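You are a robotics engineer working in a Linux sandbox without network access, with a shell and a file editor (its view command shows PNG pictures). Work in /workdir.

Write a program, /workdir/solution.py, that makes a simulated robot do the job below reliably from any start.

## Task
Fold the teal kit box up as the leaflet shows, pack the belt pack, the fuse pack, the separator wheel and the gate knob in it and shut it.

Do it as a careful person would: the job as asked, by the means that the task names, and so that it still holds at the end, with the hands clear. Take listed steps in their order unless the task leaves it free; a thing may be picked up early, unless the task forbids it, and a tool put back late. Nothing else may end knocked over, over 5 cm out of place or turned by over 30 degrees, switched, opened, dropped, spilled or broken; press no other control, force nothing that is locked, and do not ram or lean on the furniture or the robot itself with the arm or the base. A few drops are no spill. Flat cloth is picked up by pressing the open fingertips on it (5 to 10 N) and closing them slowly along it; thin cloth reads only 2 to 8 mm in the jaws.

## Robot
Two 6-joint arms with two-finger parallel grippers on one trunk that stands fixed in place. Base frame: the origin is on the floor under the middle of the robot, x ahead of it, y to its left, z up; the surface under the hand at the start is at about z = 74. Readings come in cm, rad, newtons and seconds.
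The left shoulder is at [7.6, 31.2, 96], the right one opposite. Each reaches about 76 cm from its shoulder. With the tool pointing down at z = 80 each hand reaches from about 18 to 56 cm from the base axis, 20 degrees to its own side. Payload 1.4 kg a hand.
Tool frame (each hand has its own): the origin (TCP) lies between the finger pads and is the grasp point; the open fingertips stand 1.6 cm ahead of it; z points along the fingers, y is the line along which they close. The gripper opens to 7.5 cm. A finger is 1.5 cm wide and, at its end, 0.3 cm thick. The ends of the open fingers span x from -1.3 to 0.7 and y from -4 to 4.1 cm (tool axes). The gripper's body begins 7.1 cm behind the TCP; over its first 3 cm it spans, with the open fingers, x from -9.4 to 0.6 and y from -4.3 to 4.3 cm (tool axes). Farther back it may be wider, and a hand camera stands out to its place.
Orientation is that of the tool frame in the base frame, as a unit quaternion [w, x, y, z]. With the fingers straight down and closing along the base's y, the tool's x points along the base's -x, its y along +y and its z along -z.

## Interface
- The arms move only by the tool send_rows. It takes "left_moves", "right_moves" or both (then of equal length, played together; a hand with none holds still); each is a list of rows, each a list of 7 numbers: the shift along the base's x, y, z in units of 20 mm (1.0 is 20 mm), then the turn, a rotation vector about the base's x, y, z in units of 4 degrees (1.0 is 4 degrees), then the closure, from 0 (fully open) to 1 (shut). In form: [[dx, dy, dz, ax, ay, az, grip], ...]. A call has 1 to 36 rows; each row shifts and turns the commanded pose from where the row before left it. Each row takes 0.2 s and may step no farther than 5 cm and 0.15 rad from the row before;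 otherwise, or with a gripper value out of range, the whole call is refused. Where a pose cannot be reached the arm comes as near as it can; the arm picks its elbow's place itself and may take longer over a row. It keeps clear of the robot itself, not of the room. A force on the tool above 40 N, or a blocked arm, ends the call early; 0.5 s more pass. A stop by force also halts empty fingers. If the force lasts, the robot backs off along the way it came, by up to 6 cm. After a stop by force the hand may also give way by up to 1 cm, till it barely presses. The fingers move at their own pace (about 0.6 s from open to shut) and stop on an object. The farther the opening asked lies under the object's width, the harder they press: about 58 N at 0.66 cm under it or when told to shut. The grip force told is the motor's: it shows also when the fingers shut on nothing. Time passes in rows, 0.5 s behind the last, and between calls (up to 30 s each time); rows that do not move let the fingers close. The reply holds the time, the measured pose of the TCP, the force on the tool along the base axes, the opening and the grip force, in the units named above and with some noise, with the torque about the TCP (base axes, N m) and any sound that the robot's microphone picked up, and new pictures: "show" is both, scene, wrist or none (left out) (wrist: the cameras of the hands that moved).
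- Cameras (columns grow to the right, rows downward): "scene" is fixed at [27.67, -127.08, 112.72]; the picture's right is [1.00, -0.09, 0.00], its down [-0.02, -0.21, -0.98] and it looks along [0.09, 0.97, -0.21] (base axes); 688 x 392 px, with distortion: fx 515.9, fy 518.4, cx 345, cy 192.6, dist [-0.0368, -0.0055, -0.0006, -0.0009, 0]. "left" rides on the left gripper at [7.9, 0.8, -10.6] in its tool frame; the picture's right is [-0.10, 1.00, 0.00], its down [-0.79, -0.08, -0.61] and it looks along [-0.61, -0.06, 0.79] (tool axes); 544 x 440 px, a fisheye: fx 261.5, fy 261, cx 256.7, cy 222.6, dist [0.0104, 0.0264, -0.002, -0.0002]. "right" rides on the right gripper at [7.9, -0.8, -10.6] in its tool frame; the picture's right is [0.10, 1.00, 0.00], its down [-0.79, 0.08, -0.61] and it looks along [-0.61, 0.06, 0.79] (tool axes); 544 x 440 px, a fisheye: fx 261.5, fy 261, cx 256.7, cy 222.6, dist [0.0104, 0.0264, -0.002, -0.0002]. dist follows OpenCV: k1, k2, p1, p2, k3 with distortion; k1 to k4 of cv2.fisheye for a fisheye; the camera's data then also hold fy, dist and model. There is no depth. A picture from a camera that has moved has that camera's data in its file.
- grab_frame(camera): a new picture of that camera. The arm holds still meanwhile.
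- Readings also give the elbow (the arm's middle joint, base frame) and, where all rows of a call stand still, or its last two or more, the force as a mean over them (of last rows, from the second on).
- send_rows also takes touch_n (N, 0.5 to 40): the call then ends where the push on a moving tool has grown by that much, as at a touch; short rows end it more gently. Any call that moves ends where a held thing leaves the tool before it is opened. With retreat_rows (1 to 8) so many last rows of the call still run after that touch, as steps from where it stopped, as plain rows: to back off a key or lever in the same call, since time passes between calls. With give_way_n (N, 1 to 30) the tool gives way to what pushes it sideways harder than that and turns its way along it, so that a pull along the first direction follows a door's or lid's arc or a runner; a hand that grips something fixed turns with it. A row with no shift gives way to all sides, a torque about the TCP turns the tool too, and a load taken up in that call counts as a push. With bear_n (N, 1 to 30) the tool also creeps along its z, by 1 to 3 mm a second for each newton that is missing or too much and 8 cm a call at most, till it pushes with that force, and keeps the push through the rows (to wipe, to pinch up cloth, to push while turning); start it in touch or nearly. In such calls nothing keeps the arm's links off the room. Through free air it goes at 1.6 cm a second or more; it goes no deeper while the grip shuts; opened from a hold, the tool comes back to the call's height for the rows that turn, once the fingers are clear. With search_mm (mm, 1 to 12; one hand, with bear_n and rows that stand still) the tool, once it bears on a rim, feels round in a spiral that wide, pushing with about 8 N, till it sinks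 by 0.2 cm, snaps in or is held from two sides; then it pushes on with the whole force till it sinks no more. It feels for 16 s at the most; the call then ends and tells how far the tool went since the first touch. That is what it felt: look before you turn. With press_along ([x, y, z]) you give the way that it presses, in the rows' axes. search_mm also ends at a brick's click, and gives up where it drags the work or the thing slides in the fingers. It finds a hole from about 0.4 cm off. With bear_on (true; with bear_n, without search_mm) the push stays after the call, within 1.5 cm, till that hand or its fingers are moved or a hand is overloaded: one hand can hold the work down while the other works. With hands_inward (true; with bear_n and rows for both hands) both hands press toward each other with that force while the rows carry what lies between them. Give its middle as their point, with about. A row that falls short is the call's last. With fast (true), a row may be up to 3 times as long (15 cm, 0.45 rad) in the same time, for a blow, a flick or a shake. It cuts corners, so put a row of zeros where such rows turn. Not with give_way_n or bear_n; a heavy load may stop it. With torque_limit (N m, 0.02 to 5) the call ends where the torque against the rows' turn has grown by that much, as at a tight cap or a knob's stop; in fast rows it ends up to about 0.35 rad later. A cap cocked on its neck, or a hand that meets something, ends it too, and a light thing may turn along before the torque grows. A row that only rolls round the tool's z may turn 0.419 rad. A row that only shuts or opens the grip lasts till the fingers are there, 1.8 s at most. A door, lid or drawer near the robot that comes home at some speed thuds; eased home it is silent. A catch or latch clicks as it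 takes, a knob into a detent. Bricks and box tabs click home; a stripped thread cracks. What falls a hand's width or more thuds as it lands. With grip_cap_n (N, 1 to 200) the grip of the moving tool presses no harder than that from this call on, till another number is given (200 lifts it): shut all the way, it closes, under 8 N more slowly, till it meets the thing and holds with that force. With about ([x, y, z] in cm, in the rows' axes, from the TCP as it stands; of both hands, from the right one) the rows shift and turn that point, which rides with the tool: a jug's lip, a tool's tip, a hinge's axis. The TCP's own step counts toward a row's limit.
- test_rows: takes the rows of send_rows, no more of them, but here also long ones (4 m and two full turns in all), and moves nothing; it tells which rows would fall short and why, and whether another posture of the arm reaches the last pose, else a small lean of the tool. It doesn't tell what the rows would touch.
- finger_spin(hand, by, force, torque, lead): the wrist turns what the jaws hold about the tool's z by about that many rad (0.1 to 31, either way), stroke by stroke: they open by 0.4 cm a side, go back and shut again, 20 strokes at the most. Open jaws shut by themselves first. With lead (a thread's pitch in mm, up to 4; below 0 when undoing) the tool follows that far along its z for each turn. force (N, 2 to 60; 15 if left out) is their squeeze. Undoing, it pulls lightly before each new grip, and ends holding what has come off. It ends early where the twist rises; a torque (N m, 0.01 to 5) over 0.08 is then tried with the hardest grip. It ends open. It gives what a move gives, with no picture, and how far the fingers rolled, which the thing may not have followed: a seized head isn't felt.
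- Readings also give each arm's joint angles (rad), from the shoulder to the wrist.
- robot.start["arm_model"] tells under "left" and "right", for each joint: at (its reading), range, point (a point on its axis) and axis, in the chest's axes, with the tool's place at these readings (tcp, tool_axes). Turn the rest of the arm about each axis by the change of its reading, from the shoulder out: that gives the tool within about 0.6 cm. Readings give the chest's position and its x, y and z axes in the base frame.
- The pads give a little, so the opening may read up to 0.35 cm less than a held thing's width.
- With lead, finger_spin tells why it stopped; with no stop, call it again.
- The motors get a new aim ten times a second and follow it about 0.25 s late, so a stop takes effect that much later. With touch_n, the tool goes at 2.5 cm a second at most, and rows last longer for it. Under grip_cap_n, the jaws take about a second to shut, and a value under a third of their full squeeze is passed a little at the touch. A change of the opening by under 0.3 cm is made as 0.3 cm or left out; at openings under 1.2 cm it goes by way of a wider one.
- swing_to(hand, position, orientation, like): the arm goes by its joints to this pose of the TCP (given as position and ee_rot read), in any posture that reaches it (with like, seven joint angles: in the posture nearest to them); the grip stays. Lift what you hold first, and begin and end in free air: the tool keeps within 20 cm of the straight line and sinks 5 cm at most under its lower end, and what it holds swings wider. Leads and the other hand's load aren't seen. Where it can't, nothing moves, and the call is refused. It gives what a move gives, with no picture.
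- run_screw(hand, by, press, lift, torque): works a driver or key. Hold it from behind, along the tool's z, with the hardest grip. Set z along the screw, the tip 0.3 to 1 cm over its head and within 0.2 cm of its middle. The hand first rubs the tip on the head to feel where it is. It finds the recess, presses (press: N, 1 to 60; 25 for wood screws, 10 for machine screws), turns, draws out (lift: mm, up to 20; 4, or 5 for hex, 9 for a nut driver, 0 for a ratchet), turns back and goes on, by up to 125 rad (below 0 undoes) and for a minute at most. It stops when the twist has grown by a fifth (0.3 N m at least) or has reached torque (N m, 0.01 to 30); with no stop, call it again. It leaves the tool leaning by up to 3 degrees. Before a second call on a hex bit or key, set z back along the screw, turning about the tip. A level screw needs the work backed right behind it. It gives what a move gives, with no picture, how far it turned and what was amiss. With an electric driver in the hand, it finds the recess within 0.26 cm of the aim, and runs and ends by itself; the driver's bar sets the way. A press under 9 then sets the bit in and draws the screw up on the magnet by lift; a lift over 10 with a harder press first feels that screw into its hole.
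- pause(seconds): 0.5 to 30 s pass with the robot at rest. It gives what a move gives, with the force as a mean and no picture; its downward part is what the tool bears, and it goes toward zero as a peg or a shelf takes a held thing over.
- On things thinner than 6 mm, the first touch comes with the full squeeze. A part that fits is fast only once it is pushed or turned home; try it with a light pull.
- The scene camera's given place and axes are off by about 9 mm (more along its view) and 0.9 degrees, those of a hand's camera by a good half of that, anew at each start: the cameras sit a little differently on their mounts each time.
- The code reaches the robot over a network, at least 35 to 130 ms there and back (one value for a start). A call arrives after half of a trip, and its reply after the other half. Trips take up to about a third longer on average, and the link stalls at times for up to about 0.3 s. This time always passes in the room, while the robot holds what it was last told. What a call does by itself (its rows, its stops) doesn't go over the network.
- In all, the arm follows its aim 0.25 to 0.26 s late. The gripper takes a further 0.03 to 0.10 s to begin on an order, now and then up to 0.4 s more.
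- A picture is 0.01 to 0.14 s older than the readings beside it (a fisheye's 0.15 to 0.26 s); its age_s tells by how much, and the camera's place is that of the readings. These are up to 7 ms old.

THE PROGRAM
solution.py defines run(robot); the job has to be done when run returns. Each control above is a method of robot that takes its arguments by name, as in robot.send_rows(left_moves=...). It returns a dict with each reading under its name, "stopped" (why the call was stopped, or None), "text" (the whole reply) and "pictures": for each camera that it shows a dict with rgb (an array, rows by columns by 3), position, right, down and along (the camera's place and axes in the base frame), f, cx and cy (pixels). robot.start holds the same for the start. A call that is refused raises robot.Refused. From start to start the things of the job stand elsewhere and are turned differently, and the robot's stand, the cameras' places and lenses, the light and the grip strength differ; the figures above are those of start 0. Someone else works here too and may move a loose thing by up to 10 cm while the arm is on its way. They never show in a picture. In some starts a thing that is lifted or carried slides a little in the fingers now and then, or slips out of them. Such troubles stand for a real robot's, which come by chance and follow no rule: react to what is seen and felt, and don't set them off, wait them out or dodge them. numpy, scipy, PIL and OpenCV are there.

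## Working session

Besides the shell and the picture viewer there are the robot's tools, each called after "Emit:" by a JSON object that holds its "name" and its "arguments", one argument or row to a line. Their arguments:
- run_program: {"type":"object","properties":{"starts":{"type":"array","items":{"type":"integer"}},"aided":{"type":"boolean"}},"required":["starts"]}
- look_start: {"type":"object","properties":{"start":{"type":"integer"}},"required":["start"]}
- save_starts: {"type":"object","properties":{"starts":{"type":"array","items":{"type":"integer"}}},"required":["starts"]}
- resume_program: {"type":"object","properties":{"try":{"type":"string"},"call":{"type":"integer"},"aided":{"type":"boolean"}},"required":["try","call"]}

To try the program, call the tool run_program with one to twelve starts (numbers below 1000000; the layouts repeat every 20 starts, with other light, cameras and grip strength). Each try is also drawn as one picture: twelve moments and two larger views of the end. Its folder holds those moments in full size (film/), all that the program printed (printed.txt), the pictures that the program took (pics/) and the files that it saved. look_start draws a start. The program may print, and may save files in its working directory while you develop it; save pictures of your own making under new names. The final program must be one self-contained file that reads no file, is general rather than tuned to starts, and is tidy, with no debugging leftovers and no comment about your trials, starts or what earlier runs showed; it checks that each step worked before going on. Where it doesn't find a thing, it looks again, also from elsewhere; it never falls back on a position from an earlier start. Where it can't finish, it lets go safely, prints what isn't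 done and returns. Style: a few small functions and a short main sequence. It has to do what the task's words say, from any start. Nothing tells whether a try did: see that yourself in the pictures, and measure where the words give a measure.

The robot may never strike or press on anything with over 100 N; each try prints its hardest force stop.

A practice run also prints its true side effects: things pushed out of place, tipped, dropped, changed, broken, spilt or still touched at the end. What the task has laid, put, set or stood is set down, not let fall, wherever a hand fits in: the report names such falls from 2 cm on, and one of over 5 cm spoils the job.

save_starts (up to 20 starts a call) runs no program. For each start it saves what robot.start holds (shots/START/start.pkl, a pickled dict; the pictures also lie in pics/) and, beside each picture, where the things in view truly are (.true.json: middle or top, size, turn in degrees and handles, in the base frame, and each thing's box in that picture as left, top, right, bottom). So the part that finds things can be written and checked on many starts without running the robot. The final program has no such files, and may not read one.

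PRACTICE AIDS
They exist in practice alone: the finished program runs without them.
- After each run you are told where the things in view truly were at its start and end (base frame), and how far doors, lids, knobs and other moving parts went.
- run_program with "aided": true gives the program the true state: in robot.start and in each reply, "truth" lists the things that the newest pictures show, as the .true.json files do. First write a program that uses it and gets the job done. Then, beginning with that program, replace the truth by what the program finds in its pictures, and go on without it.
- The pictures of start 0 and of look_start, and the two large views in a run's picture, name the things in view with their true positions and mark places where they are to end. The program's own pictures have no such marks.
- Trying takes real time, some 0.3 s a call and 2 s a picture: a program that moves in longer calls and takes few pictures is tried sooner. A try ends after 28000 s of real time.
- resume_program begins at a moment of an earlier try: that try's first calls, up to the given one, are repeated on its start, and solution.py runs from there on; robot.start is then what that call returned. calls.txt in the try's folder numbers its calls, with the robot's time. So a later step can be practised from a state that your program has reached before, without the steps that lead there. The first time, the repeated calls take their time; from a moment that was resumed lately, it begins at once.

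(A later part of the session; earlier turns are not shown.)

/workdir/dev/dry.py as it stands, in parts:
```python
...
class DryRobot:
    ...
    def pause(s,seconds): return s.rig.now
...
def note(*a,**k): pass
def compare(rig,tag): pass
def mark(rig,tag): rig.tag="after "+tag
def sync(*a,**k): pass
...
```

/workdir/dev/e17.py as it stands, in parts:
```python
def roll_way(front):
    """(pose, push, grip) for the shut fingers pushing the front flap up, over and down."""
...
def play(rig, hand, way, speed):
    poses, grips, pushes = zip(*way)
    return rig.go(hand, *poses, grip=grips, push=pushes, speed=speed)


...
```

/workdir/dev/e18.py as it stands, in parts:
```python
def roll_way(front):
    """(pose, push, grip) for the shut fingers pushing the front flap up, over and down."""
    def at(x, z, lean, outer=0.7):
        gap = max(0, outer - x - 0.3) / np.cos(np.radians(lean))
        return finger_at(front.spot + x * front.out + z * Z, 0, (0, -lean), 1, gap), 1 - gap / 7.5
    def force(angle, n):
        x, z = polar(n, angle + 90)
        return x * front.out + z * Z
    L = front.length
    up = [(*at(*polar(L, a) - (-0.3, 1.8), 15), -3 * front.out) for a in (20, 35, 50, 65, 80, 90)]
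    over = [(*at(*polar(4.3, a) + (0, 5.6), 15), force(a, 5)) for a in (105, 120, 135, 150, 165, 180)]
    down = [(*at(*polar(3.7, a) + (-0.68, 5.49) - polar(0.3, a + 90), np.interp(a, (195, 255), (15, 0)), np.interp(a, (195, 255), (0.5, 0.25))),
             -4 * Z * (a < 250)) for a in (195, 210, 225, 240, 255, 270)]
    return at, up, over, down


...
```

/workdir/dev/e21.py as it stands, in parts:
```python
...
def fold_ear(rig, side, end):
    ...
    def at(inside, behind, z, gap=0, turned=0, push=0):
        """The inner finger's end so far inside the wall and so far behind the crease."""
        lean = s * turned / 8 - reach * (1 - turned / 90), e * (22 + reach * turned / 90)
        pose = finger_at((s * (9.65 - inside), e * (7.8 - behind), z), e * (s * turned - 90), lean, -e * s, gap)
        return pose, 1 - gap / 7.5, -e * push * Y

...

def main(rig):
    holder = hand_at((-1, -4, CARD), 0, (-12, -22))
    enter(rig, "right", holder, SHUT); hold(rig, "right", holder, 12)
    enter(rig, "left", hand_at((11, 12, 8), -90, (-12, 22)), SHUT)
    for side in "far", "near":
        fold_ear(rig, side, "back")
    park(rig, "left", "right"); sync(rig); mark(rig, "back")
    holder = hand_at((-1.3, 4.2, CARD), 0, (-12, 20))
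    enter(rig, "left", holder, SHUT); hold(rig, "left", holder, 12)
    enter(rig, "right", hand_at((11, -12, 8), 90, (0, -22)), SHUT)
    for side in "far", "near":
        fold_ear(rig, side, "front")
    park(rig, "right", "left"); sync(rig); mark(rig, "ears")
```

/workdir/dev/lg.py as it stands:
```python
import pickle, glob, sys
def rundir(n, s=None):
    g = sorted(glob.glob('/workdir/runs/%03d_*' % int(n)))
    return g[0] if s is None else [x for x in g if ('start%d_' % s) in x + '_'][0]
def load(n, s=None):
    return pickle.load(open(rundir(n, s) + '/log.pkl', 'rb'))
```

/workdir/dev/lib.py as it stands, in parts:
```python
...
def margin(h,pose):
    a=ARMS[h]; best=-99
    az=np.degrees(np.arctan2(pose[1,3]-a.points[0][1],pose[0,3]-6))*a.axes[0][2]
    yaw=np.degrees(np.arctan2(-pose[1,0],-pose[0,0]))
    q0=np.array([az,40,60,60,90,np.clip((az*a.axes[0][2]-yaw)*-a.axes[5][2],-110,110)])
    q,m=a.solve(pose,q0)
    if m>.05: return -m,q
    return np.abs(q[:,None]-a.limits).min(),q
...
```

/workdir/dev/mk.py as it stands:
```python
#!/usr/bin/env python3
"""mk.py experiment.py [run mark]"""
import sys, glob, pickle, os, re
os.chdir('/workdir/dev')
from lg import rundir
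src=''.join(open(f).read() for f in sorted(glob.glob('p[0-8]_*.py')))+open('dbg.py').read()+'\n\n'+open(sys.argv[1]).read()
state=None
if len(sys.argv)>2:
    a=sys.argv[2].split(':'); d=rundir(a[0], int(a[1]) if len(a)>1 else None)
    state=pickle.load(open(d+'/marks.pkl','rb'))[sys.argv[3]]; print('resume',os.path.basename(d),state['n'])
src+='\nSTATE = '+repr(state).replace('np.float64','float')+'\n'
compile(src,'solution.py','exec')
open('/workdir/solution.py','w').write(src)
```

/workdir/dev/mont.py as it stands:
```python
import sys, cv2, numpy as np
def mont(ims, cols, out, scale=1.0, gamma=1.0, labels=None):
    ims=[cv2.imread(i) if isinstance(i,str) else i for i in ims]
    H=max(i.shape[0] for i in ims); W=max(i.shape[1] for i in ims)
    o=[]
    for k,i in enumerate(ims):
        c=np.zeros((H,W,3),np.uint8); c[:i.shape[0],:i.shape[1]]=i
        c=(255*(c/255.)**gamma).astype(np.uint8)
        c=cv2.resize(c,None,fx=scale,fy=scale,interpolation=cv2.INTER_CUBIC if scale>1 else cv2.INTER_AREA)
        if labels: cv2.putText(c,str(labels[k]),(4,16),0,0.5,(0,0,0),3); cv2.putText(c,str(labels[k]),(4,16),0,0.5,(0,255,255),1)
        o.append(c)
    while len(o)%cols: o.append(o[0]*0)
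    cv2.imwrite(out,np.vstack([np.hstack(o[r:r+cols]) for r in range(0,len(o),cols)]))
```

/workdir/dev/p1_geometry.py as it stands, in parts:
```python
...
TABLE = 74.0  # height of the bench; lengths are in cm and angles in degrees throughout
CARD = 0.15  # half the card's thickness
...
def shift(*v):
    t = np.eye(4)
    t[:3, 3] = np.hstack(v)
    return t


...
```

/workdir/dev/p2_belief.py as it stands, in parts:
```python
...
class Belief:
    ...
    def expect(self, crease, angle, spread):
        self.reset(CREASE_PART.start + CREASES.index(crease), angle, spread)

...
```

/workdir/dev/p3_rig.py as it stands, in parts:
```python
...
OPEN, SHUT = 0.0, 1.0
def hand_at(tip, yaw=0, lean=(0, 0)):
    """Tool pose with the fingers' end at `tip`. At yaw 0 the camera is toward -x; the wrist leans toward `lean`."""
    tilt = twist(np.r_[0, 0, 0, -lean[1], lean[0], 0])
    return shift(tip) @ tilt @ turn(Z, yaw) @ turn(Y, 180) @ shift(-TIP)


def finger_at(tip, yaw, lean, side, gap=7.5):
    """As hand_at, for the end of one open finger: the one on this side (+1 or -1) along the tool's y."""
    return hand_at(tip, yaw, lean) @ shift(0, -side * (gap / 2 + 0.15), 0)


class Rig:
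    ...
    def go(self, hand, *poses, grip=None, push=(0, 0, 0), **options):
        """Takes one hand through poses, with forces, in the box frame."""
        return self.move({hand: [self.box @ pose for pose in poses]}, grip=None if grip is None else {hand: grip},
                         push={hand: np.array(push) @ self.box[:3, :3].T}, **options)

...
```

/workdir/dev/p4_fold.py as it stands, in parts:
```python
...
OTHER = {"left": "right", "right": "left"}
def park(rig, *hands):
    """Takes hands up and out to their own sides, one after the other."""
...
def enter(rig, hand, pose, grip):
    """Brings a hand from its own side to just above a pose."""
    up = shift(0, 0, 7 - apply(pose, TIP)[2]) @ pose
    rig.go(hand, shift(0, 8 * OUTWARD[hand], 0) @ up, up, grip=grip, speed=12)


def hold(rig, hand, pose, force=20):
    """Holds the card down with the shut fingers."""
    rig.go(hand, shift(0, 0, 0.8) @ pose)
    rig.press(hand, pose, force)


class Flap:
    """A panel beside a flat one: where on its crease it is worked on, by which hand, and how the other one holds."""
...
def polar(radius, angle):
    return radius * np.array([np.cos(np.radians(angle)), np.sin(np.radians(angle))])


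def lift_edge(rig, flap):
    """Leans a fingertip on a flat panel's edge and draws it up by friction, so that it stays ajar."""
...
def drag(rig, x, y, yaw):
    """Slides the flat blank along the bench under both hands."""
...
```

View /tmp/a.png

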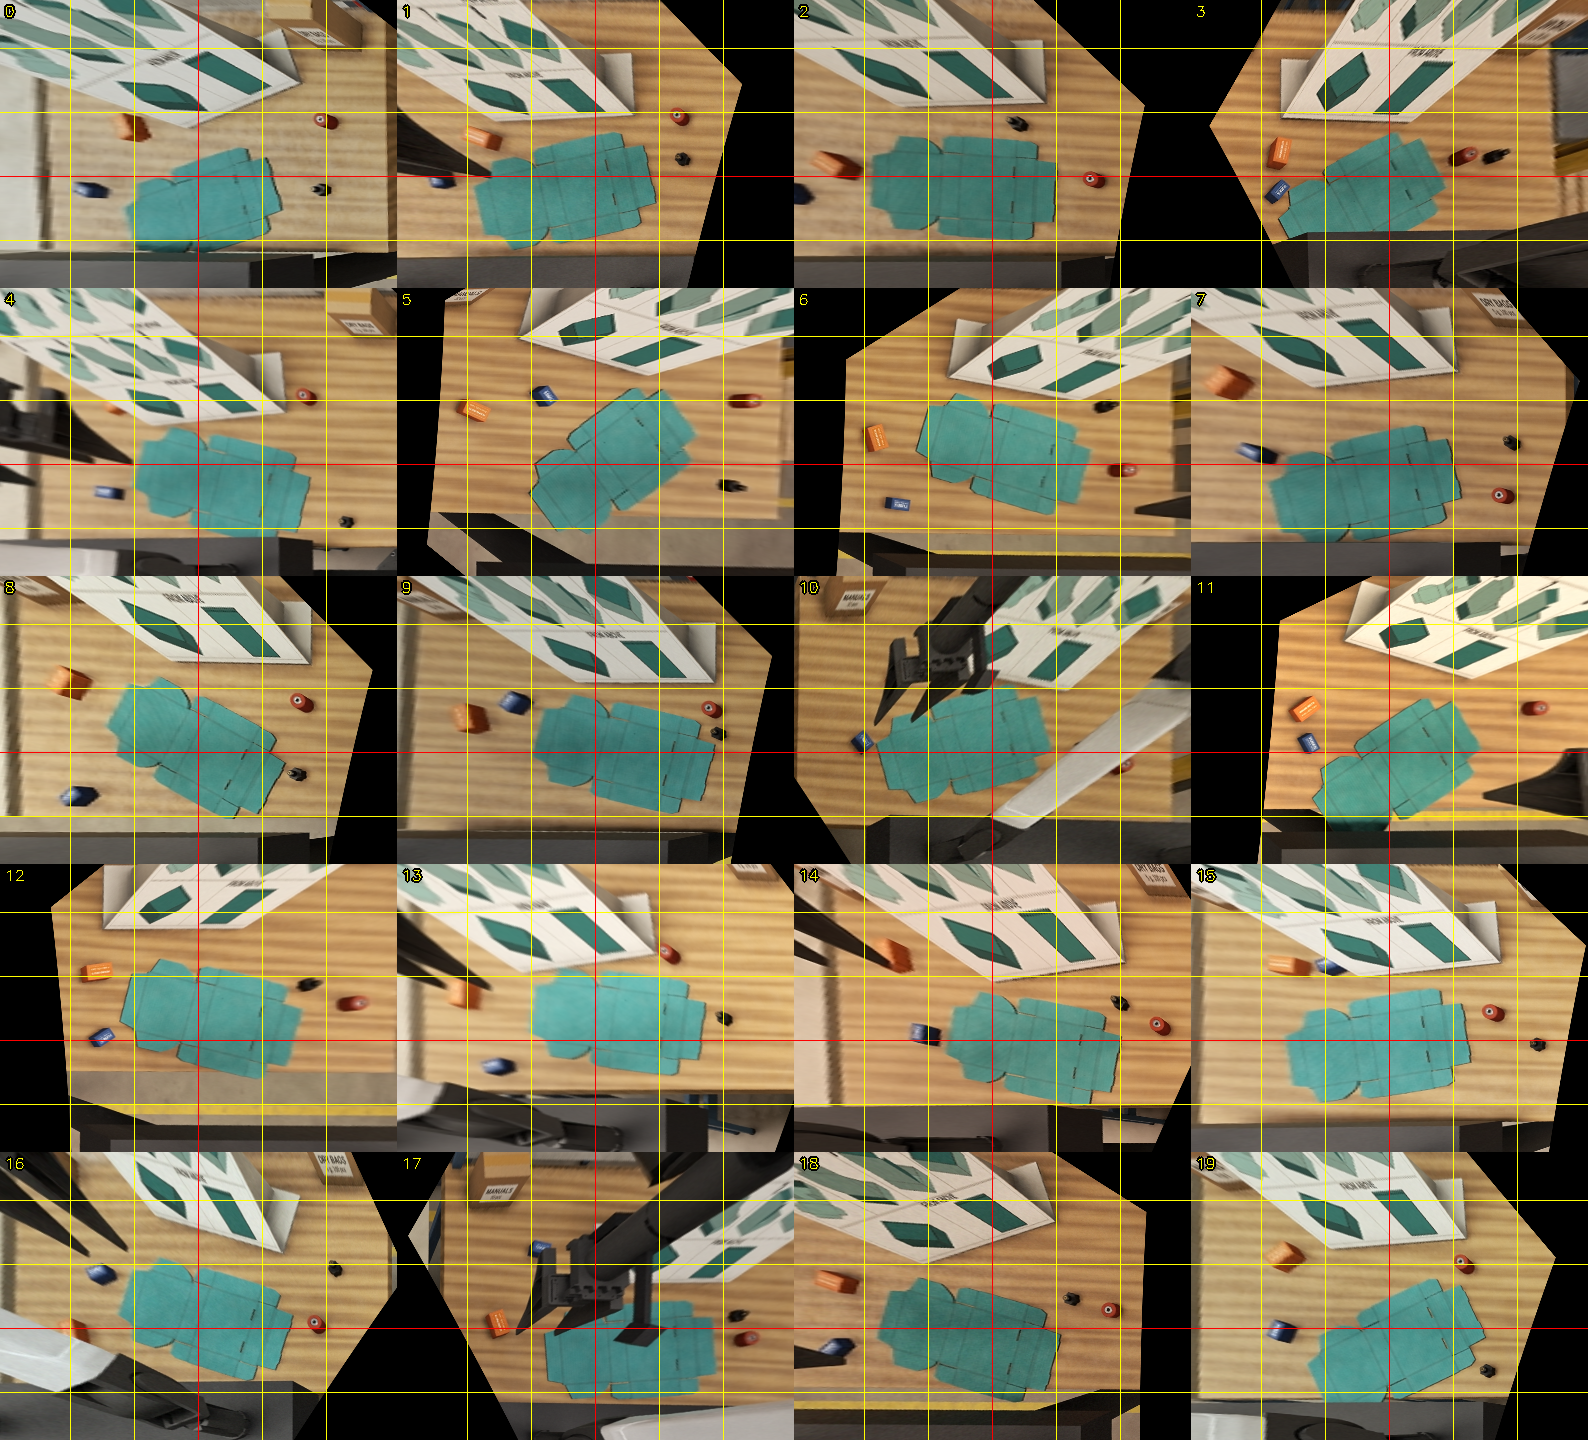

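```bash
cd /workdir/dev; sed -i 's/^def main(rig):/def main(rig):\n    drag(rig, 39, -6.5, 0); sync(rig); compare(rig, "drag"); park(rig, "left", "right"); mark(rig, "drag")/' e21.py; ./dry.py e21.py 34 sides | grep -v " | " && ./mk.py e21.py 34 sides
```

```text
   drag [39.  -6.5 -0. ]
resume 034_start7 138Traceback (most recent call last):
  File "/workdir/dev/./dry.py", line 57, in <module>
    main(rig); print("calls",R.n)
    ~~~~^^^^^
  File "<string>", line 35, in main
  File "<string>", line 17, in fold_ear
  File "<string>", line 3, in play
  File "<string>", line 510, in go
  File "/workdir/dev/./dry.py", line 43, in move
    return Rig.move(s,paths,speed,**k)
           ~~~~~~~~^^^^^^^^^^^^^^^^^^^
  File "<string>", line 495, in move
  File "<string>", line 473, in aims
lib.Failed: a place is out of the left arm's reach
```

```bash
cd /workdir/dev; cat > t15.py <<'EOF'
from lib import *
for bx,by in ((39,-6.5),(37,-6.5),(37,-11.5)):
  B=shift(bx,by,TABLE+CARD)
  for z in (7.5,1):
    for lean in ((3,30),(0,30),(-5,30),(0,22),(-8,22)):
        m,q=margin("left",B@finger_at((12.65,12,z),-30,lean,-1,0)); print((bx,by),z,lean,round(m,1),q.round())
EOF
python3 t15.py
```

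```text
(39, -6.5) 7.5 (3, 30) 12.0 [19. 76. 20. 76. 61. -9.]
(39, -6.5) 7.5 (0, 30) 24.6 [19. 66. 40. 63. 62. -8.]
(39, -6.5) 7.5 (-5, 30) 37.4 [20. 58. 56. 51. 64. -7.]
(39, -6.5) 7.5 (0, 22) 11.1 [22. 75. 19. 77. 70. -7.]
(39, -6.5) 7.5 (-8, 22) 36.3 [23. 57. 55. 52. 73. -5.]
(39, -6.5) 1 (3, 30) 26.8 [19. 76. 35. 61. 61. -9.]
(39, -6.5) 1 (0, 30) 35.8 [19. 70. 47. 52. 62. -8.]
(39, -6.5) 1 (-5, 30) 47.8 [20. 63. 61. 40. 64. -7.]
(39, -6.5) 1 (0, 22) 27.0 [22. 74. 36. 61. 70. -7.]
(39, -6.5) 1 (-8, 22) 47.1 [23. 62. 61. 41. 73. -5.]
(37, -6.5) 7.5 (3, 30) 24.8 [20. 63. 46. 63. 61. -8.]
(37, -6.5) 7.5 (0, 30) 32.1 [20. 58. 55. 56. 62. -7.]
(37, -6.5) 7.5 (-5, 30) 42.6 [20. 52. 66. 45. 64. -6.]
(37, -6.5) 7.5 (0, 22) 24.1 [22. 62. 45. 64. 70. -6.]
(37, -6.5) 7.5 (-8, 22) 41.3 [23. 51. 65. 47. 73. -4.]
(37, -6.5) 1 (3, 30) 35.5 [20. 68. 52. 53. 61. -8.]
(37, -6.5) 1 (0, 30) 42.5 [20. 64. 60. 46. 62. -7.]
(37, -6.5) 1 (-5, 30) 53.0 [20. 58. 71. 35. 64. -6.]
(37, -6.5) 1 (0, 22) 35.2 [22. 66. 52. 53. 70. -6.]
(37, -6.5) 1 (-8, 22) 52.0 [23. 57. 71. 36. 73. -4.]
(37, -11.5) 7.5 (3, 30) 19.9 [25. 71. 30. 68. 62. -3.]
(37, -11.5) 7.5 (0, 30) 29.3 [25. 64. 43. 59. 63. -2.]
(37, -11.5) 7.5 (-5, 30) 41.0 [26. 57. 57. 47. 66. -0.]
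(37, -11.5) 7.5 (0, 22) 13.5 [27. 75. 20. 74. 71. -1.]
(37, -11.5) 7.5 (-8, 22) 37.6 [29. 57. 54. 50. 75.  1.]
(37, -11.5) 1 (3, 30) 32.1 [25. 74. 40. 56. 62. -3.]
(37, -11.5) 1 (0, 30) 40.2 [25. 69. 50. 48. 63. -2.]
(37, -11.5) 1 (-5, 30) 51.3 [26. 62. 62. 37. 66. -0.]
(37, -11.5) 1 (0, 22) 29.2 [27. 74. 36. 59. 71. -1.]
(37, -11.5) 1 (-8, 22) 48.4 [29. 62. 60. 40. 75.  1.]
```

```bash
cd /workdir/dev; python3 - <<'EOF'
s=open('e21.py').read()
s=s.replace("lean = s * turned / 8 - reach * (1 - turned / 90), e * (22 + reach * turned / 90)","lean = reach * (turned / 180 - 1), e * (22 + turned / 15)")
open('e21.py','w').write(s)
EOF
./dry.py e21.py 34 sides 2>&1 | grep -v " | " && ./mk.py e21.py 34 sides
```

```text
   drag [39.  -6.5 -0. ]
after drag main:35>fold_ear:18>play:3 rows 21 {'plate': (-1.1, 7, 'aim', 'left')}
Traceback (most recent call last):
  File "/workdir/dev/./dry.py", line 57, in <module>
    main(rig); print("calls",R.n)
    ~~~~^^^^^
  File "<string>", line 41, in main
  File "<string>", line 17, in fold_ear
  File "<string>", line 3, in play
  File "<string>", line 510, in go
  File "/workdir/dev/./dry.py", line 43, in move
    return Rig.move(s,paths,speed,**k)
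           ~~~~~~~~^^^^^^^^^^^^^^^^^^^
  File "<string>", line 495, in move
  File "<string>", line 473, in aims
lib.Failed: a place is out of the right arm's reach
resume 034_start7 138
```

```bash
cd /workdir/dev; cat > e22.py <<'EOF'
EAR_YAWS = {"near front": -72, "far front": -88, "near back": 50, "far back": 70}
LID_HOLD, FRONT_HOLD = hand_at((0, 21, CARD), -20, (0, 15)), hand_at((0, -16, CARD), 20, (0, -15))

def fold_ear(rig, side, end):
    s, e = {"near": -1, "far": 1}[side], {"front": -1, "back": 1}[end]
    hand, name = ("right" if e < 0 else "left"), f"{side} {end}"

    def at(angle, z=1.0, radius=4.6):
        beyond, inside = polar(radius, angle)
        lean = s * np.interp(angle, (30, 150), (6, -16)) - 4 * (s > 0 and e > 0), 18 * e
        return hand_at((s * (9.65 - inside), e * (7.8 + beyond), z), EAR_YAWS[name], lean)

    def push(angle):
        beyond, inside = polar(1.3, angle + 90)
        return np.array([-s * inside, e * beyond, 0])

    holder = LID_HOLD if e < 0 else FRONT_HOLD
    enter(rig, OTHER[hand], holder, SHUT); hold(rig, OTHER[hand], holder, 12)
    enter(rig, hand, at(-38), SHUT)
    angles = np.linspace(-38, 166, 13)
    for part in np.split(angles, [5, 7, 10]):
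        rig.go(hand, *map(at, part), push=[push(a) * (a > 0) for a in part], speed=4)
        note(rig, "ear %.0f" % part[-1], [hand], cam=hand)
    rig.go(hand, *map(at, (145, 125, 105, 85, 65)), at(65, 7), speed=6)
    note(rig, "ear free", [hand], cam=hand)
    rig.belief.expect(name + " ear", 85, 8)
    park(rig, hand, OTHER[hand])


def main(rig):
    for end in "back", "front":
        fold_ear(rig, "near", end)
    sync(rig); mark(rig, "near")
    drag(rig, 37, -9, 0); sync(rig); compare(rig, "drag"); park(rig, "left", "right"); mark(rig, "drag")
    for end in "back", "front":
        fold_ear(rig, "far", end)
    sync(rig); mark(rig, "ears")
EOF
./dry.py e22.py 34 sides 2>&1 | grep -v " | " && ./mk.py e22.py 34 sides
```

```text
   drag [37. -9. -0.]
calls 57
resume 034_start7 138
```

Emit:
{"name": "resume_program", "arguments": {
  "try": "034_start7",
  "call": 138,
  "aided": true
}}

```text
start 7: the program ran to its end; ended at 550 s after 87 calls; force stops 0; side effects: none; picture: runs/036_start7/film.png
truly, at the start (base frame, cm): teal kit box middle [33.8, -2.8, 74.1], turned 13.0 degrees; belt pack middle [61.7, 39.8, 74.9], turned -46.0 degrees; teal kit box inside top [33.7, -2.6, 74.3], turned 13.0 degrees; fuse pack middle [41.7, 32.3, 74.8], turned -117.0 degrees; separator wheel middle [29.7, -37.4, 74.9], turned 55.0 degrees; gate knob middle [45.6, -39.8, 75.0], turned 88.0 degrees; teal kit box back wall middle [31.3, 7.9, 74.1], turned to -0.0 degrees (shut 90.0, open 0.0); teal kit box lid middle [29.0, 18.0, 74.1], turned to 0.0 degrees (shut 90.0, open 0.0); teal kit box front wall middle [36.2, -13.4, 74.1], turned to -0.0 degrees (shut 90.0, open 0.0); teal kit box wall top middle [36.9, -16.4, 74.1], turned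 to -0.0 degrees (shut 90.0, open 0.0); teal kit box left front ear middle [24.1, -16.0, 74.1], turned to -0.0 degrees (shut 90.0, open 0.0); teal kit box right lid wing middle [39.9, 20.9, 74.1], turned to 0.0 degrees (shut 90.0, open 0.0); teal kit box inner wall middle [37.6, -19.4, 74.1], turned to -0.0 degrees (shut 90.0, open 0.0); teal kit box right back ear middle [43.4, 10.5, 74.1], turned to 0.0 degrees (shut 90.0, open 0.0); teal kit box left lid wing middle [17.9, 15.8, 74.1], turned to 0.0 degrees (shut 90.0, open 0.0); teal kit box left side middle [21.7, -5.6, 74.1], turned to 0.0 degrees (shut 90.0, open 0.0)
truly, at the end (base frame, cm): teal kit box middle [37.5, -9.0, 74.2], turned 2.0 degrees; belt pack middle [61.7, 39.8, 74.9], turned -46.0 degrees; teal kit box inside top [37.5, -8.9, 74.3], turned 2.0 degrees; fuse pack middle [41.7, 32.3, 74.8], turned -117.0 degrees; separator wheel middle [29.7, -37.4, 74.9], turned 55.0 degrees; gate knob middle [45.6, -39.8, 75.0], turned 88.0 degrees; teal kit box lid flap middle [36.2, 22.2, 74.2], turned to 0.3 degrees (shut 90.0, open 0.0); teal kit box inner wall middle [38.2, -26.1, 74.2], turned to 0.2 degrees (shut 90.0, open 0.0); teal kit box left front ear middle [30.7, -17.3, 77.3], turned to 87.8 degrees (shut 90.0, open 0.0); teal kit box wall top middle [38.1, -23.0, 74.2], turned to -0.2 degrees (shut 90.0, open 0.0); teal kit box front wall middle [38.0, -20.0, 74.2], turned to 0.0 degrees (shut 90.0, open 0.0); teal kit box right front ear middle [45.3, -16.6, 77.5], turned to 89.2 degrees (shut 90.0, open 0.0); teal kit box lid middle [36.6, 12.3, 74.1], turned to 0.0 degrees (shut 90.0, open 0.0); teal kit box left side middle [27.5, -9.4, 76.9], turned to 81.6 degrees (shut 90.0, open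 0.0); teal kit box left lid wing middle [25.3, 12.2, 74.2], turned to 0.7 degrees (shut 90.0, open 0.0); teal kit box right lid wing middle [47.9, 13.1, 74.2], turned to 0.3 degrees (shut 90.0, open 0.0)
truly, parts that move: teal kit box back wall turns from 90 (shut) to 0 (open) degrees: -0 at the start, -0.1 to -0 on the way, -0 at the end; teal kit box lid turns from 90 (shut) to 0 (open) degrees: 0 at the start, 0 to 0.1 on the way, 0 at the end; teal kit box front wall turns from 90 (shut) to 0 (open) degrees: -0 at the start, -0 to 0.1 on the way, 0 at the end; teal kit box wall top turns from 90 (shut) to 0 (open) degrees: -0 at the start, -0.2 to -0 on the way, -0.2 at the end; teal kit box left front ear turns from 90 (shut) to 0 (open) degrees: -0 at the start, -11.4 to 172 on the way, 87.8 at the end; teal kit box right lid wing turns from 90 (shut) to 0 (open) degrees: 0 at the start, 0 to 0.3 on the way, 0.3 at the end; teal kit box inner wall turns from 90 (shut) to 0 (open) degrees: -0 at the start, -0 to 0.3 on the way, 0.2 at the end; teal kit box right back ear turns from 90 (shut) to 0 (open) degrees: 0 at the start, -15.9 to 172 on the way, 89 at the end
3, -11.6, 74.2], -1.0, 0)
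166 ear 166    r [-9.2 -3.7  1. ] off [-0.7 -0.4  0. ] tilt [0. 1.] F [ 3. -1. -2.] | nefrea=172 fabaea=-16 newi=1 nesi=82 fafrea=-16 fasi=88 nebaea=88 ([40.3, -11.6, 74.2], -1.0, 0)
168 ear free   r [-5.3 -9.7  6.9] off [ 0.2  0.1 -0.1] tilt [ 1. -0.] F [-0.  0. -2.] | nefrea=88 fabaea=-16 newi=1 nesi=82 fafrea=-16 fasi=88 nebaea=88 ([40.3, -11.6, 74.2], -1.0, 0)
MARK near 174
   drag [ 39.32 -10.33  -0.97]
   drag [37.64 -8.9   0.97]
   drag [37.49 -8.85  1.07]
187 drag       t 476 box [38.04 -9.38  1.99] true ([37.5, -9.1, 74.2], 2.0, 0) | nesi 82/85~0 nefrea 88/88~1 nebaea 87/87~1 fasi 88/91~0 fawi 0/1~1 fafrea -16/-17~0 fabaea -16/-18~1
MARK drag 189
194 ear 30     l [ 7.  12.1  0.7] off [-0.4  0.3 -0.3] tilt [0. 1.] F [ 6. -2. -2.] | nefrea=88 fabaea=38 newi=1 nesi=82 fafrea=-16 fasi=90 nebaea=87 ([37.5, -9.0, 74.2], 2.0, 0)
196 ear 64     l [4.9 9.9 0.7] off [-0.7  0.  -0.3] tilt [-1.  2.] F [ 5. -1. -3.] | nefrea=88 fabaea=72 newi=1 nesi=82 fafrea=-16 fasi=90 nebaea=87 ([37.5, -9.0, 74.2], 2.0, 0)
198 ear 115    l [5.2 5.7 0.9] off [-0.3 -0.2 -0.1] tilt [-1.  1.] F [ 3. -1. -2.] | nefrea=88 fabaea=121 newi=1 nesi=82 fafrea=-16 fasi=87 nebaea=87 ([37.5, -9.0, 74.2], 2.0, 0)
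200 ear 166    l [8.9 3.2 1.2] off [ 0.4 -0.1  0.2] tilt [-1. -1.] F [-5.  3.  2.] | nefrea=88 fabaea=172 newi=1 nesi=82 fafrea=-16 fasi=75 nebaea=87 ([37.5, -9.0, 74.2], 2.0, 0)
202 ear free   l [5.7 9.9 6.5] off [ 0.2  0.2 -0.5] tilt [ 0. -0.] F [-0. -2. -2.] | nefrea=88 fabaea=89 newi=1 nesi=82 fafrea=-16 fasi=75 nebaea=87 ([37.5, -9.0, 74.2], 2.0, 0)
211 ear 30     r [  6.7 -11.9   0.9] off [-0.6 -0.1 -0.1] tilt [-0.  1.] F [ 6. -1. -2.] | nefrea=88 fabaea=89 newi=1 nesi=82 fafrea=34 fasi=90 nebaea=87 ([37.5, -9.0, 74.1], 2.0, 0)
213 ear 64     r [ 4.8 -9.9  0.9] off [-0.7 -0.1 -0.1] tilt [-0.  2.] F [ 4. -2. -2.] | nefrea=88 fabaea=89 newi=1 nesi=82 fafrea=67 fasi=90 nebaea=87 ([37.5, -9.0, 74.2], 2.0, 0)
215 ear 115    r [ 5.  -5.6  1. ] off [-0.4  0.3  0. ] tilt [1. 0.] F [ 3. -0. -2.] | nefrea=88 fabaea=89 newi=1 nesi=82 fafrea=122 fasi=86 nebaea=87 ([37.5, -9.0, 74.2], 2.0, 0)
217 ear 166    r [ 8.7 -3.3  1.3] off [0.2 0.1 0.3] tilt [ 0. -1.] F [-6. -2.  3.] | nefrea=88 fabaea=89 newi=1 nesi=82 fafrea=172 fasi=77 nebaea=87 ([37.5, -9.0, 74.1], 2.0, 0)
219 ear free   r [  5.6 -10.    6.7] off [ 0.2 -0.3 -0.3] tilt [-0. -0.] F [-0.  1. -3.] | nefrea=88 fabaea=89 newi=1 nesi=82 fafrea=89 fasi=77 nebaea=87 ([37.5, -9.0, 74.2], 2.0, 0)
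MARK ears 225
```

```bash
cd /workdir/dev; python3 - <<'EOF'
s=open('e17.py').read()
s=s[:s.index('def main')]+'''
def nudge(rig, s):
    def at(out, z):
        return hand_at((s * (9.65 + out), -5, z), 90, (0, -15))
    rig.go("right", at(3, 7.5), grip=SHUT, speed=10)
    rig.go("right", at(3, 3.5), at(1.2, 3.5), at(0.3, 3.5), push=[0 * X, 0 * X, -4 * s * X], speed=4)
    rig.now = rig.robot.pause(seconds=2)
    note(rig, "nudge", ["right"], cam="right")
    rig.go("right", at(0.8, 3.5), at(2, 3.5), at(2, 7.5), speed=3)
    note(rig, "nudged", ["right"], cam="right")


def main(rig):
    front = Flap("front", "right", (0, -8.17), (0, -1), 11.43, 12, hand_at((-1, 3.5, CARD), 0, (-12, 20)))
    enter(rig, "left", front.holder, SHUT); hold(rig, "left", front.holder, 22)
    enter(rig, "right", hand_at((11, -12, 8), 90, (0, -15)), SHUT)
    for s in 1, -1:
        nudge(rig, s)
    mark(rig, "nudged")
    rim = Flap("rim", "right", (0, -13.66), (0, -1), 5.94, 12, None)
    rig.go("right", hand_at((-5, -15, 8), 40, (0, -15)), rim.at(7, 7), grip=OPEN)
    print(lift_edge(rig, rim))
    note(rig, "ajar", ["right"], cam="right")
    mark(rig, "ajar")
    at, up, over, down = roll_way(front)
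    rig.go("right", front.at(13, 6), speed=6)
    rig.go("right", at(13.5, 6, 15)[0], grip=SHUT, speed=6)
    rig.go("right", at(13, 0.2, 15)[0], speed=5)
    rig.go("right", at(11.3, 0.2, 15)[0], push=-3 * front.out, speed=3)
    play(rig, "right", up[:4], 4)
    note(rig, "up2", ["right"], cam="left", side=1)
    play(rig, "right", up[4:], 4)
    note(rig, "up", ["right"], cam="right left", side=1); mark(rig, "up")
    play(rig, "right", over[:3], 3)
    note(rig, "over1", ["right"], cam="left", side=1)
    play(rig, "right", over[3:], 3)
    note(rig, "over2", ["right"], cam="right left", side=1); mark(rig, "over")
    play(rig, "right", down[:3], 2)
    note(rig, "down1", ["right"], cam="left", side=1)
    play(rig, "right", down[3:], 2)
    note(rig, "down2", ["right"], cam="right left scene", side=1); mark(rig, "down")
    print(rig.now["right_grip_width"], rig.now["right_finger_force"])
'''
open('e23.py','w').write(s)
EOF
./dry.py e23.py 36 ears 2>&1 | grep -v " | " && ./mk.py e23.py 36 ears
```

```text
start main:39>nudge:26 rows 4 {'apart': (2.3, 3, 'pose', 82, 2)}
start main:39>nudge:27 rows 12 {'apart': (1.4, 11, 'aim', 82, 2)}
start main:39>nudge:30 rows 13 {'apart': (1.6, 0, 'aim', 82, 2)}
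start main:39>nudge:26 rows 13 {'apart': (0.0, 1, 'pose', 82, 2)}
 15 down       r [ -0.  -20.9  -0.4] off [0. 0. 0.] tilt [ 0. -0.] F [ 0.  0. 14.]
 16 edge       r [ -0.  -19.5   0.9] off [-0.  0.  0.] tilt [ 0. -0.] F [ -0. -18.   0.]
True
0.9300000000000008 0.1
calls 28
resume 036_start7 225
```

```bash
cd /workdir/dev; sed -i 's/hand_at((s \* (9.65 + out), -5, z), 90, (0, -15))/hand_at((s * (9.65 + out), -7, z), 90, (0, -25))/; s/hand_at((11, -12, 8), 90, (0, -15))/hand_at((11, -12, 8), 90, (0, -25))/' e23.py; ./dry.py e23.py 36 ears 2>&1 | grep -v " | " && ./mk.py e23.py 36 ears
```

```text
 15 down       r [ -0.  -20.9  -0.4] off [0. 0. 0.] tilt [ 0. -0.] F [ 0.  0. 14.]
 16 edge       r [ -0.  -19.5   0.9] off [-0.  0. -0.] tilt [ 0. -0.] F [ -0. -18.   0.]
True
0.9300000000000008 0.1
calls 28
resume 036_start7 225
```

Emit:
{"name": "resume_program", "arguments": {
  "try": "036_start7",
  "call": 225,
  "aided": true
}}

```text
start 7: the program ran to its end; ended at 620 s after 46 calls; force stops 2, the hardest at 46 N; side effects: kit box is still touched; kit box roll is still touched; picture: runs/037_start7/film.png
truly, at the start (base frame, cm): teal kit box middle [33.8, -2.8, 74.1], turned 13.0 degrees; belt pack middle [61.7, 39.8, 74.9], turned -46.0 degrees; teal kit box inside top [33.7, -2.6, 74.3], turned 13.0 degrees; fuse pack middle [41.7, 32.3, 74.8], turned -117.0 degrees; separator wheel middle [29.7, -37.4, 74.9], turned 55.0 degrees; gate knob middle [45.6, -39.8, 75.0], turned 88.0 degrees; teal kit box back wall middle [31.3, 7.9, 74.1], turned to -0.0 degrees (shut 90.0, open 0.0); teal kit box lid middle [29.0, 18.0, 74.1], turned to 0.0 degrees (shut 90.0, open 0.0); teal kit box front wall middle [36.2, -13.4,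 74.1], turned to -0.0 degrees (shut 90.0, open 0.0); teal kit box wall top middle [36.9, -16.4, 74.1], turned to -0.0 degrees (shut 90.0, open 0.0); teal kit box left front ear middle [24.1, -16.0, 74.1], turned to -0.0 degrees (shut 90.0, open 0.0); teal kit box right lid wing middle [39.9, 20.9, 74.1], turned to 0.0 degrees (shut 90.0, open 0.0); teal kit box inner wall middle [37.6, -19.4, 74.1], turned to -0.0 degrees (shut 90.0, open 0.0); teal kit box right back ear middle [43.4, 10.5, 74.1], turned to 0.0 degrees (shut 90.0, open 0.0); teal kit box left lid wing middle [17.9, 15.8, 74.1], turned to 0.0 degrees (shut 90.0, open 0.0); teal kit box left side middle [21.7, -5.6, 74.1], turned to 0.0 degrees (shut 90.0, open 0.0)
truly, at the end (base frame, cm): teal kit box middle [37.5, -9.1, 74.1], turned 2.0 degrees; belt pack middle [61.7, 39.8, 74.9], turned -46.0 degrees; teal kit box inside top [37.5, -8.9, 74.3], turned 2.0 degrees; fuse pack middle [41.7, 32.3, 74.8], turned -117.0 degrees; separator wheel middle [29.7, -37.4, 74.9], turned 55.0 degrees; gate knob middle [45.6, -39.8, 75.0], turned 88.0 degrees; teal kit box wall top middle [37.8, -16.8, 79.6], turned to 93.4 degrees (shut 90.0, open 0.0); teal kit box inner wall middle [37.7, -13.8, 79.1], turned to 6.5 degrees (shut 90.0, open 0.0); teal kit box front wall middle [37.8, -17.2, 76.9], turned to 90.5 degrees (shut 90.0, open 0.0); teal kit box left back ear middle [30.5, -1.4, 76.9], turned to 87.4 degrees (shut 90.0, open 0.0); teal kit box back wall middle [37.1, 1.9, 74.2], turned to 0.1 degrees (shut 90.0, open 0.0); teal kit box right front ear middle [44.5, -16.5, 76.9], turned to 91.0 degrees (shut 90.0, open 0.0); teal kit box right back ear middle [43.9, -0.9, 76.9], turned to 88.9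 degrees (shut 90.0, open 0.0); teal kit box left front ear middle [31.1, -17.1, 76.9], turned to 90.9 degrees (shut 90.0, open 0.0); teal kit box left side middle [27.9, -9.4, 76.9], turned to 90.0 degrees (shut 90.0, open 0.0); teal kit box right side middle [47.1, -8.7, 76.9], turned to 90.0 degrees (shut 90.0, open 0.0)
truly, parts that move: teal kit box back wall turns from 90 (shut) to 0 (open) degrees: -0 at the start, -0.1 to 0.1 on the way, 0.1 at the end; teal kit box lid turns from 90 (shut) to 0 (open) degrees: 0 at the start, -0.1 to 0.1 on the way, -0.1 at the end; teal kit box front wall turns from 90 (shut) to 0 (open) degrees: -0 at the start, -0 to 90.5 on the way, 90.5 at the end; teal kit box wall top turns from 90 (shut) to 0 (open) degrees: -0 at the start, -0.2 to 93.5 on the way, 93.4 at the end; teal kit box left front ear turns from 90 (shut) to 0 (open) degrees: -0 at the start, -11.4 to 172 on the way, 90.9 at the end; teal kit box right lid wing turns from 90 (shut) to 0 (open) degrees: 0 at the start, 0 to 0.3 on the way, 0.3 at the end; teal kit box inner wall turns from 90 (shut) to 0 (open) degrees: -0 at the start, -0 to 18.6 on the way, 6.5 at the end; teal kit box right back ear turns from 90 (shut) to 0 (open) degrees: 0 at the start, -15.9 to 172 on the way, 88.9 at the end
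ge      r [-10.1  -7.    3.6] off [-0.1  0.   0.1] tilt [-0.  1.] F [-9. -2.  7.] | nefrea=88 fabaea=89 newi=1 nesi=92 fafrea=89 fasi=89 nebaea=87 ([37.5, -9.1, 74.1], 2.0, 0)
242 nudged     r [-11.5  -6.8   7.4] off [ 0.1  0.2 -0.1] tilt [ 1. -0.] F [ 1.  0. -3.] | nefrea=88 fabaea=89 newi=1 nesi=87 fafrea=89 fasi=89 nebaea=87 ([37.5, -9.1, 74.1], 2.0, 0)
MARK nudged 243
246 down       r [ -0.  -20.9  -0.1] off [-0.  -0.   0.2] tilt [0. 0.] F [-3.  0. 16.]
247 edge       r [  0.1 -19.5   0.9] off [ 0.1 -0.  -0.3] tilt [-0. -0.] F [  1. -10.  -4.]
248 lifted     r [  0.1 -17.5   4.5] off [ 0.1  0.1 -0.1] tilt [ 0. -0.] F [  1. -11.   4.] | ri=33 nefrea=88 in=19 fabaea=89 newi=1 nesi=87 fafrea=89 fasi=89 nebaea=87 ([37.5, -9.1, 74.1], 2.0, 0)
True
250 ajar       r [ -0.1 -16.5   3.4] off [-0.1 -0.   0.1] tilt [-0.  0.] F [-0.  0.  2.] | ri=13 nefrea=88 in=5 fabaea=89 newi=1 nesi=87 fafrea=89 fasi=89 nebaea=87 ([37.5, -9.0, 74.1], 2.0, 0)
MARK ajar 251
256 up2        r [ -0.1 -13.    8.3] off [-0.1  0.3 -0.3] tilt [1. 1.] F [ 1. -3. -1.] | fr=42 ri=29 nefrea=88 in=14 fabaea=89 newi=1 nesi=87 fafrea=89 fasi=89 nebaea=87 ([37.5, -9.1, 74.1], 2.0, 0)
258 up         r [ 0.1 -8.1  9.7] off [0.1 0.4 0. ] tilt [1. 0.] F [-3. -2. -1.] | fr=78 ri=23 nefrea=88 in=11 fabaea=89 newi=1 nesi=87 fafrea=89 fasi=89 nebaea=87 ([37.5, -9.1, 74.1], 2.0, 0)
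MARK up 260
261 over1      r [ 0.1 -4.1  9. ] off [0.1 1.  0.3] tilt [3. 0.] F [-1. -1.  4.] | fr=90 ri=37 nefrea=90 in=17 fabaea=89 newi=1 nesi=87 fafrea=90 fasi=89 nebaea=87 ([37.5, -9.1, 74.1], 2.0, 0)
263 over2      r [-0.2 -3.   6.9] off [-0.2  0.8  1.3] tilt [3. 1.] F [ 1.  0. 28.] | fr=90 ri=86 nefrea=90 in=6 fabaea=89 newi=1 nesi=89 fafrea=90 fasi=89 nebaea=87 ([37.5, -9.1, 74.1], 2.0, 0)
MARK over 265
   ! 266 ['stopped in row 6 (right hand): the force on the tool passed its limit at 43 N (the readings are from after the stop); the commanded pose is now the me']
266 down1      r [ 0.1 -3.5  6.9] off [0. 0. 0.] tilt [0. 0.] F [ 2. -1. 16.] | fr=90 ri=86 nefrea=91 in=6 fabaea=89 newi=1 nesi=89 fafrea=90 fasi=89 nebaea=87 ([37.5, -9.1, 74.1], 2.0, 0)
   ! 268 ['stopped in row 9 (right hand): the force on the tool passed its limit at 46 N (the readings are from after the stop); the commanded pose is now the me']
268 down2      r [ 0.1 -4.7  6.1] off [0. 0. 0.] tilt [0. 0.] F [ 3. -1. 16.] | fr=90 ri=93 nefrea=91 in=6 fabaea=89 newi=1 nesi=90 fafrea=91 fasi=90 nebaea=87 ([37.5, -9.1, 74.1], 2.0, 0)
MARK down 271
2.78 0.1
```

```bash
cd /workdir/dev; python3 - <<'EOF'
s=open('e23.py').read()
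s=s.replace("over = [(*at(*polar(4.3, a) + (0, 5.6), 15), force(a, 5))","over = [(*at(*polar(4.2, a) + (0, 5.6), 15, 2), force(a, 3))")
s=s.replace("polar(3.7, a)","polar(3.4, a)").replace("np.interp(a, (195, 255), (0.5, 0.25))","np.interp(a, (195, 240), (1.5, 0.25))")
a=s.index('    enter(rig, "left", front.holder'); b=s.index('    play(rig, "right", over[:3], 3)')
s=s[:a]+"    at, up, over, down = roll_way(front)\n"+s[b:]
open('e24.py','w').write(s)
EOF
./dry.py e24.py 37 up 2>&1 | grep -v " | " && ./mk.py e24.py 37 up
```

```text
0.9300000000000008 0.1
calls 4
resume 037_start7 260
```

Emit:
{"name": "resume_program", "arguments": {
  "try": "037_start7",
  "call": 260,
  "aided": true
}}

```text
start 7: the program ran to its end; ended at 620 s after 11 calls; force stops 0; side effects: kit box is still touched; kit box front is still touched; kit box inner is still touched; picture: runs/038_start7/film.png
truly, at the start (base frame, cm): teal kit box middle [33.8, -2.8, 74.1], turned 13.0 degrees; belt pack middle [61.7, 39.8, 74.9], turned -46.0 degrees; teal kit box inside top [33.7, -2.6, 74.3], turned 13.0 degrees; fuse pack middle [41.7, 32.3, 74.8], turned -117.0 degrees; separator wheel middle [29.7, -37.4, 74.9], turned 55.0 degrees; gate knob middle [45.6, -39.8, 75.0], turned 88.0 degrees; teal kit box back wall middle [31.3, 7.9, 74.1], turned to -0.0 degrees (shut 90.0, open 0.0); teal kit box lid middle [29.0, 18.0, 74.1], turned to 0.0 degrees (shut 90.0, open 0.0); teal kit box front wall middle [36.2, -13.4, 74.1], turned to -0.0 degrees (shut 90.0, open 0.0); teal kit box wall top middle [36.9, -16.4, 74.1], turned to -0.0 degrees (shut 90.0, open 0.0); teal kit box left front ear middle [24.1, -16.0, 74.1], turned to -0.0 degrees (shut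 90.0, open 0.0); teal kit box right lid wing middle [39.9, 20.9, 74.1], turned to 0.0 degrees (shut 90.0, open 0.0); teal kit box inner wall middle [37.6, -19.4, 74.1], turned to -0.0 degrees (shut 90.0, open 0.0); teal kit box right back ear middle [43.4, 10.5, 74.1], turned to 0.0 degrees (shut 90.0, open 0.0); teal kit box left lid wing middle [17.9, 15.8, 74.1], turned to 0.0 degrees (shut 90.0, open 0.0); teal kit box left side middle [21.7, -5.6, 74.1], turned to 0.0 degrees (shut 90.0, open 0.0)
truly, at the end (base frame, cm): teal kit box middle [37.5, -9.1, 74.1], turned 2.0 degrees; belt pack middle [61.7, 39.8, 74.9], turned -46.0 degrees; teal kit box inside top [37.5, -8.9, 74.3], turned 2.0 degrees; fuse pack middle [41.7, 32.3, 74.8], turned -117.0 degrees; separator wheel middle [29.7, -37.4, 74.9], turned 55.0 degrees; gate knob middle [45.6, -39.8, 75.0], turned 88.0 degrees; teal kit box wall top middle [37.8, -16.9, 79.6], turned to 97.3 degrees (shut 90.0, open 0.0); teal kit box inner wall middle [37.8, -15.1, 77.3], turned to 50.6 degrees (shut 90.0, open 0.0); teal kit box front wall middle [37.9, -17.2, 76.9], turned to 89.2 degrees (shut 90.0, open 0.0); teal kit box left back ear middle [30.5, -1.4, 76.9], turned to 87.4 degrees (shut 90.0, open 0.0); teal kit box back wall middle [37.1, 1.9, 74.2], turned to 0.1 degrees (shut 90.0, open 0.0); teal kit box left front ear middle [31.1, -17.1, 76.9], turned to 89.9 degrees (shut 90.0, open 0.0); teal kit box right back ear middle [43.9, -0.9, 76.9], turned to 88.9 degrees (shut 90.0, open 0.0); teal kit box left side middle [27.9, -9.5, 76.9], turned to 90.2 degrees (shut 90.0, open 0.0); teal kit box right side middle [47.1, -8.7, 76.9], turned to 90.2 degrees (shut 90.0, open 0.0); teal kit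 box lid middle [36.6, 12.3, 74.2], turned to -0.1 degrees (shut 90.0, open 0.0)
truly, parts that move: teal kit box back wall turns from 90 (shut) to 0 (open) degrees: -0 at the start, -0 to 0.1 on the way, 0.1 at the end; teal kit box lid turns from 90 (shut) to 0 (open) degrees: 0 at the start, -0.1 to 0 on the way, -0.1 at the end; teal kit box front wall turns from 90 (shut) to 0 (open) degrees: -0 at the start, -0 to 90.4 on the way, 89.2 at the end; teal kit box wall top turns from 90 (shut) to 0 (open) degrees: -0 at the start, -0.2 to 97.4 on the way, 97.3 at the end; teal kit box left front ear turns from 90 (shut) to 0 (open) degrees: -0 at the start, -0 to 90.4 on the way, 89.9 at the end; teal kit box right lid wing turns from 90 (shut) to 0 (open) degrees: 0 at the start, 0 to 0.3 on the way, 0.3 at the end; teal kit box inner wall turns from 90 (shut) to 0 (open) degrees: -0 at the start, -0 to 50.6 on the way, 50.6 at the end; teal kit box right back ear turns from 90 (shut) to 0 (open) degrees: 0 at the start, 0 to 89 on the way, 88.9 at the end
261 over1      r [ 0.1 -4.5  9. ] off [0.1 0.7 0.5] tilt [ 2. -0.] F [-0. -1.  6.] | fr=90 ri=35 nefrea=90 in=17 fabaea=89 newi=1 nesi=87 fafrea=90 fasi=89 nebaea=87 ([37.5, -9.1, 74.1], 2.0, 0)
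263 over2      r [ 0.1 -3.4  6. ] off [0.1 0.6 0.4] tilt [ 2. -0.] F [0. 0. 5.] | fr=90 ri=72 nefrea=90 in=17 fabaea=89 newi=1 nesi=88 fafrea=90 fasi=89 nebaea=87 ([37.5, -9.1, 74.1], 2.0, 0)
MARK over 265
   ! 266 ['stopped in row 6 (right hand): the held thing left the tool; the commanded pose is now the measured one']
266 down1      r [ 0.  -4.9  3.5] off [0. 0. 0.] tilt [0. 0.] F [-0. -1.  3.] | fr=89 ri=97 nefrea=90 in=34 fabaea=89 newi=1 nesi=90 fafrea=91 fasi=90 nebaea=87 ([37.5, -9.1, 74.1], 2.0, 0)
   ! 268 ['stopped in row 4 (right hand): the held thing left the tool; the commanded pose is now the measured one']
268 down2      r [-0.  -5.9  3. ] off [0. 0. 0.] tilt [0. 0.] F [-0.  1.  2.] | fr=89 ri=97 nefrea=90 in=51 fabaea=89 newi=1 nesi=90 fafrea=90 fasi=90 nebaea=87 ([37.5, -9.1, 74.1], 2.0, 0)
MARK down 271
2.56 2.2
```

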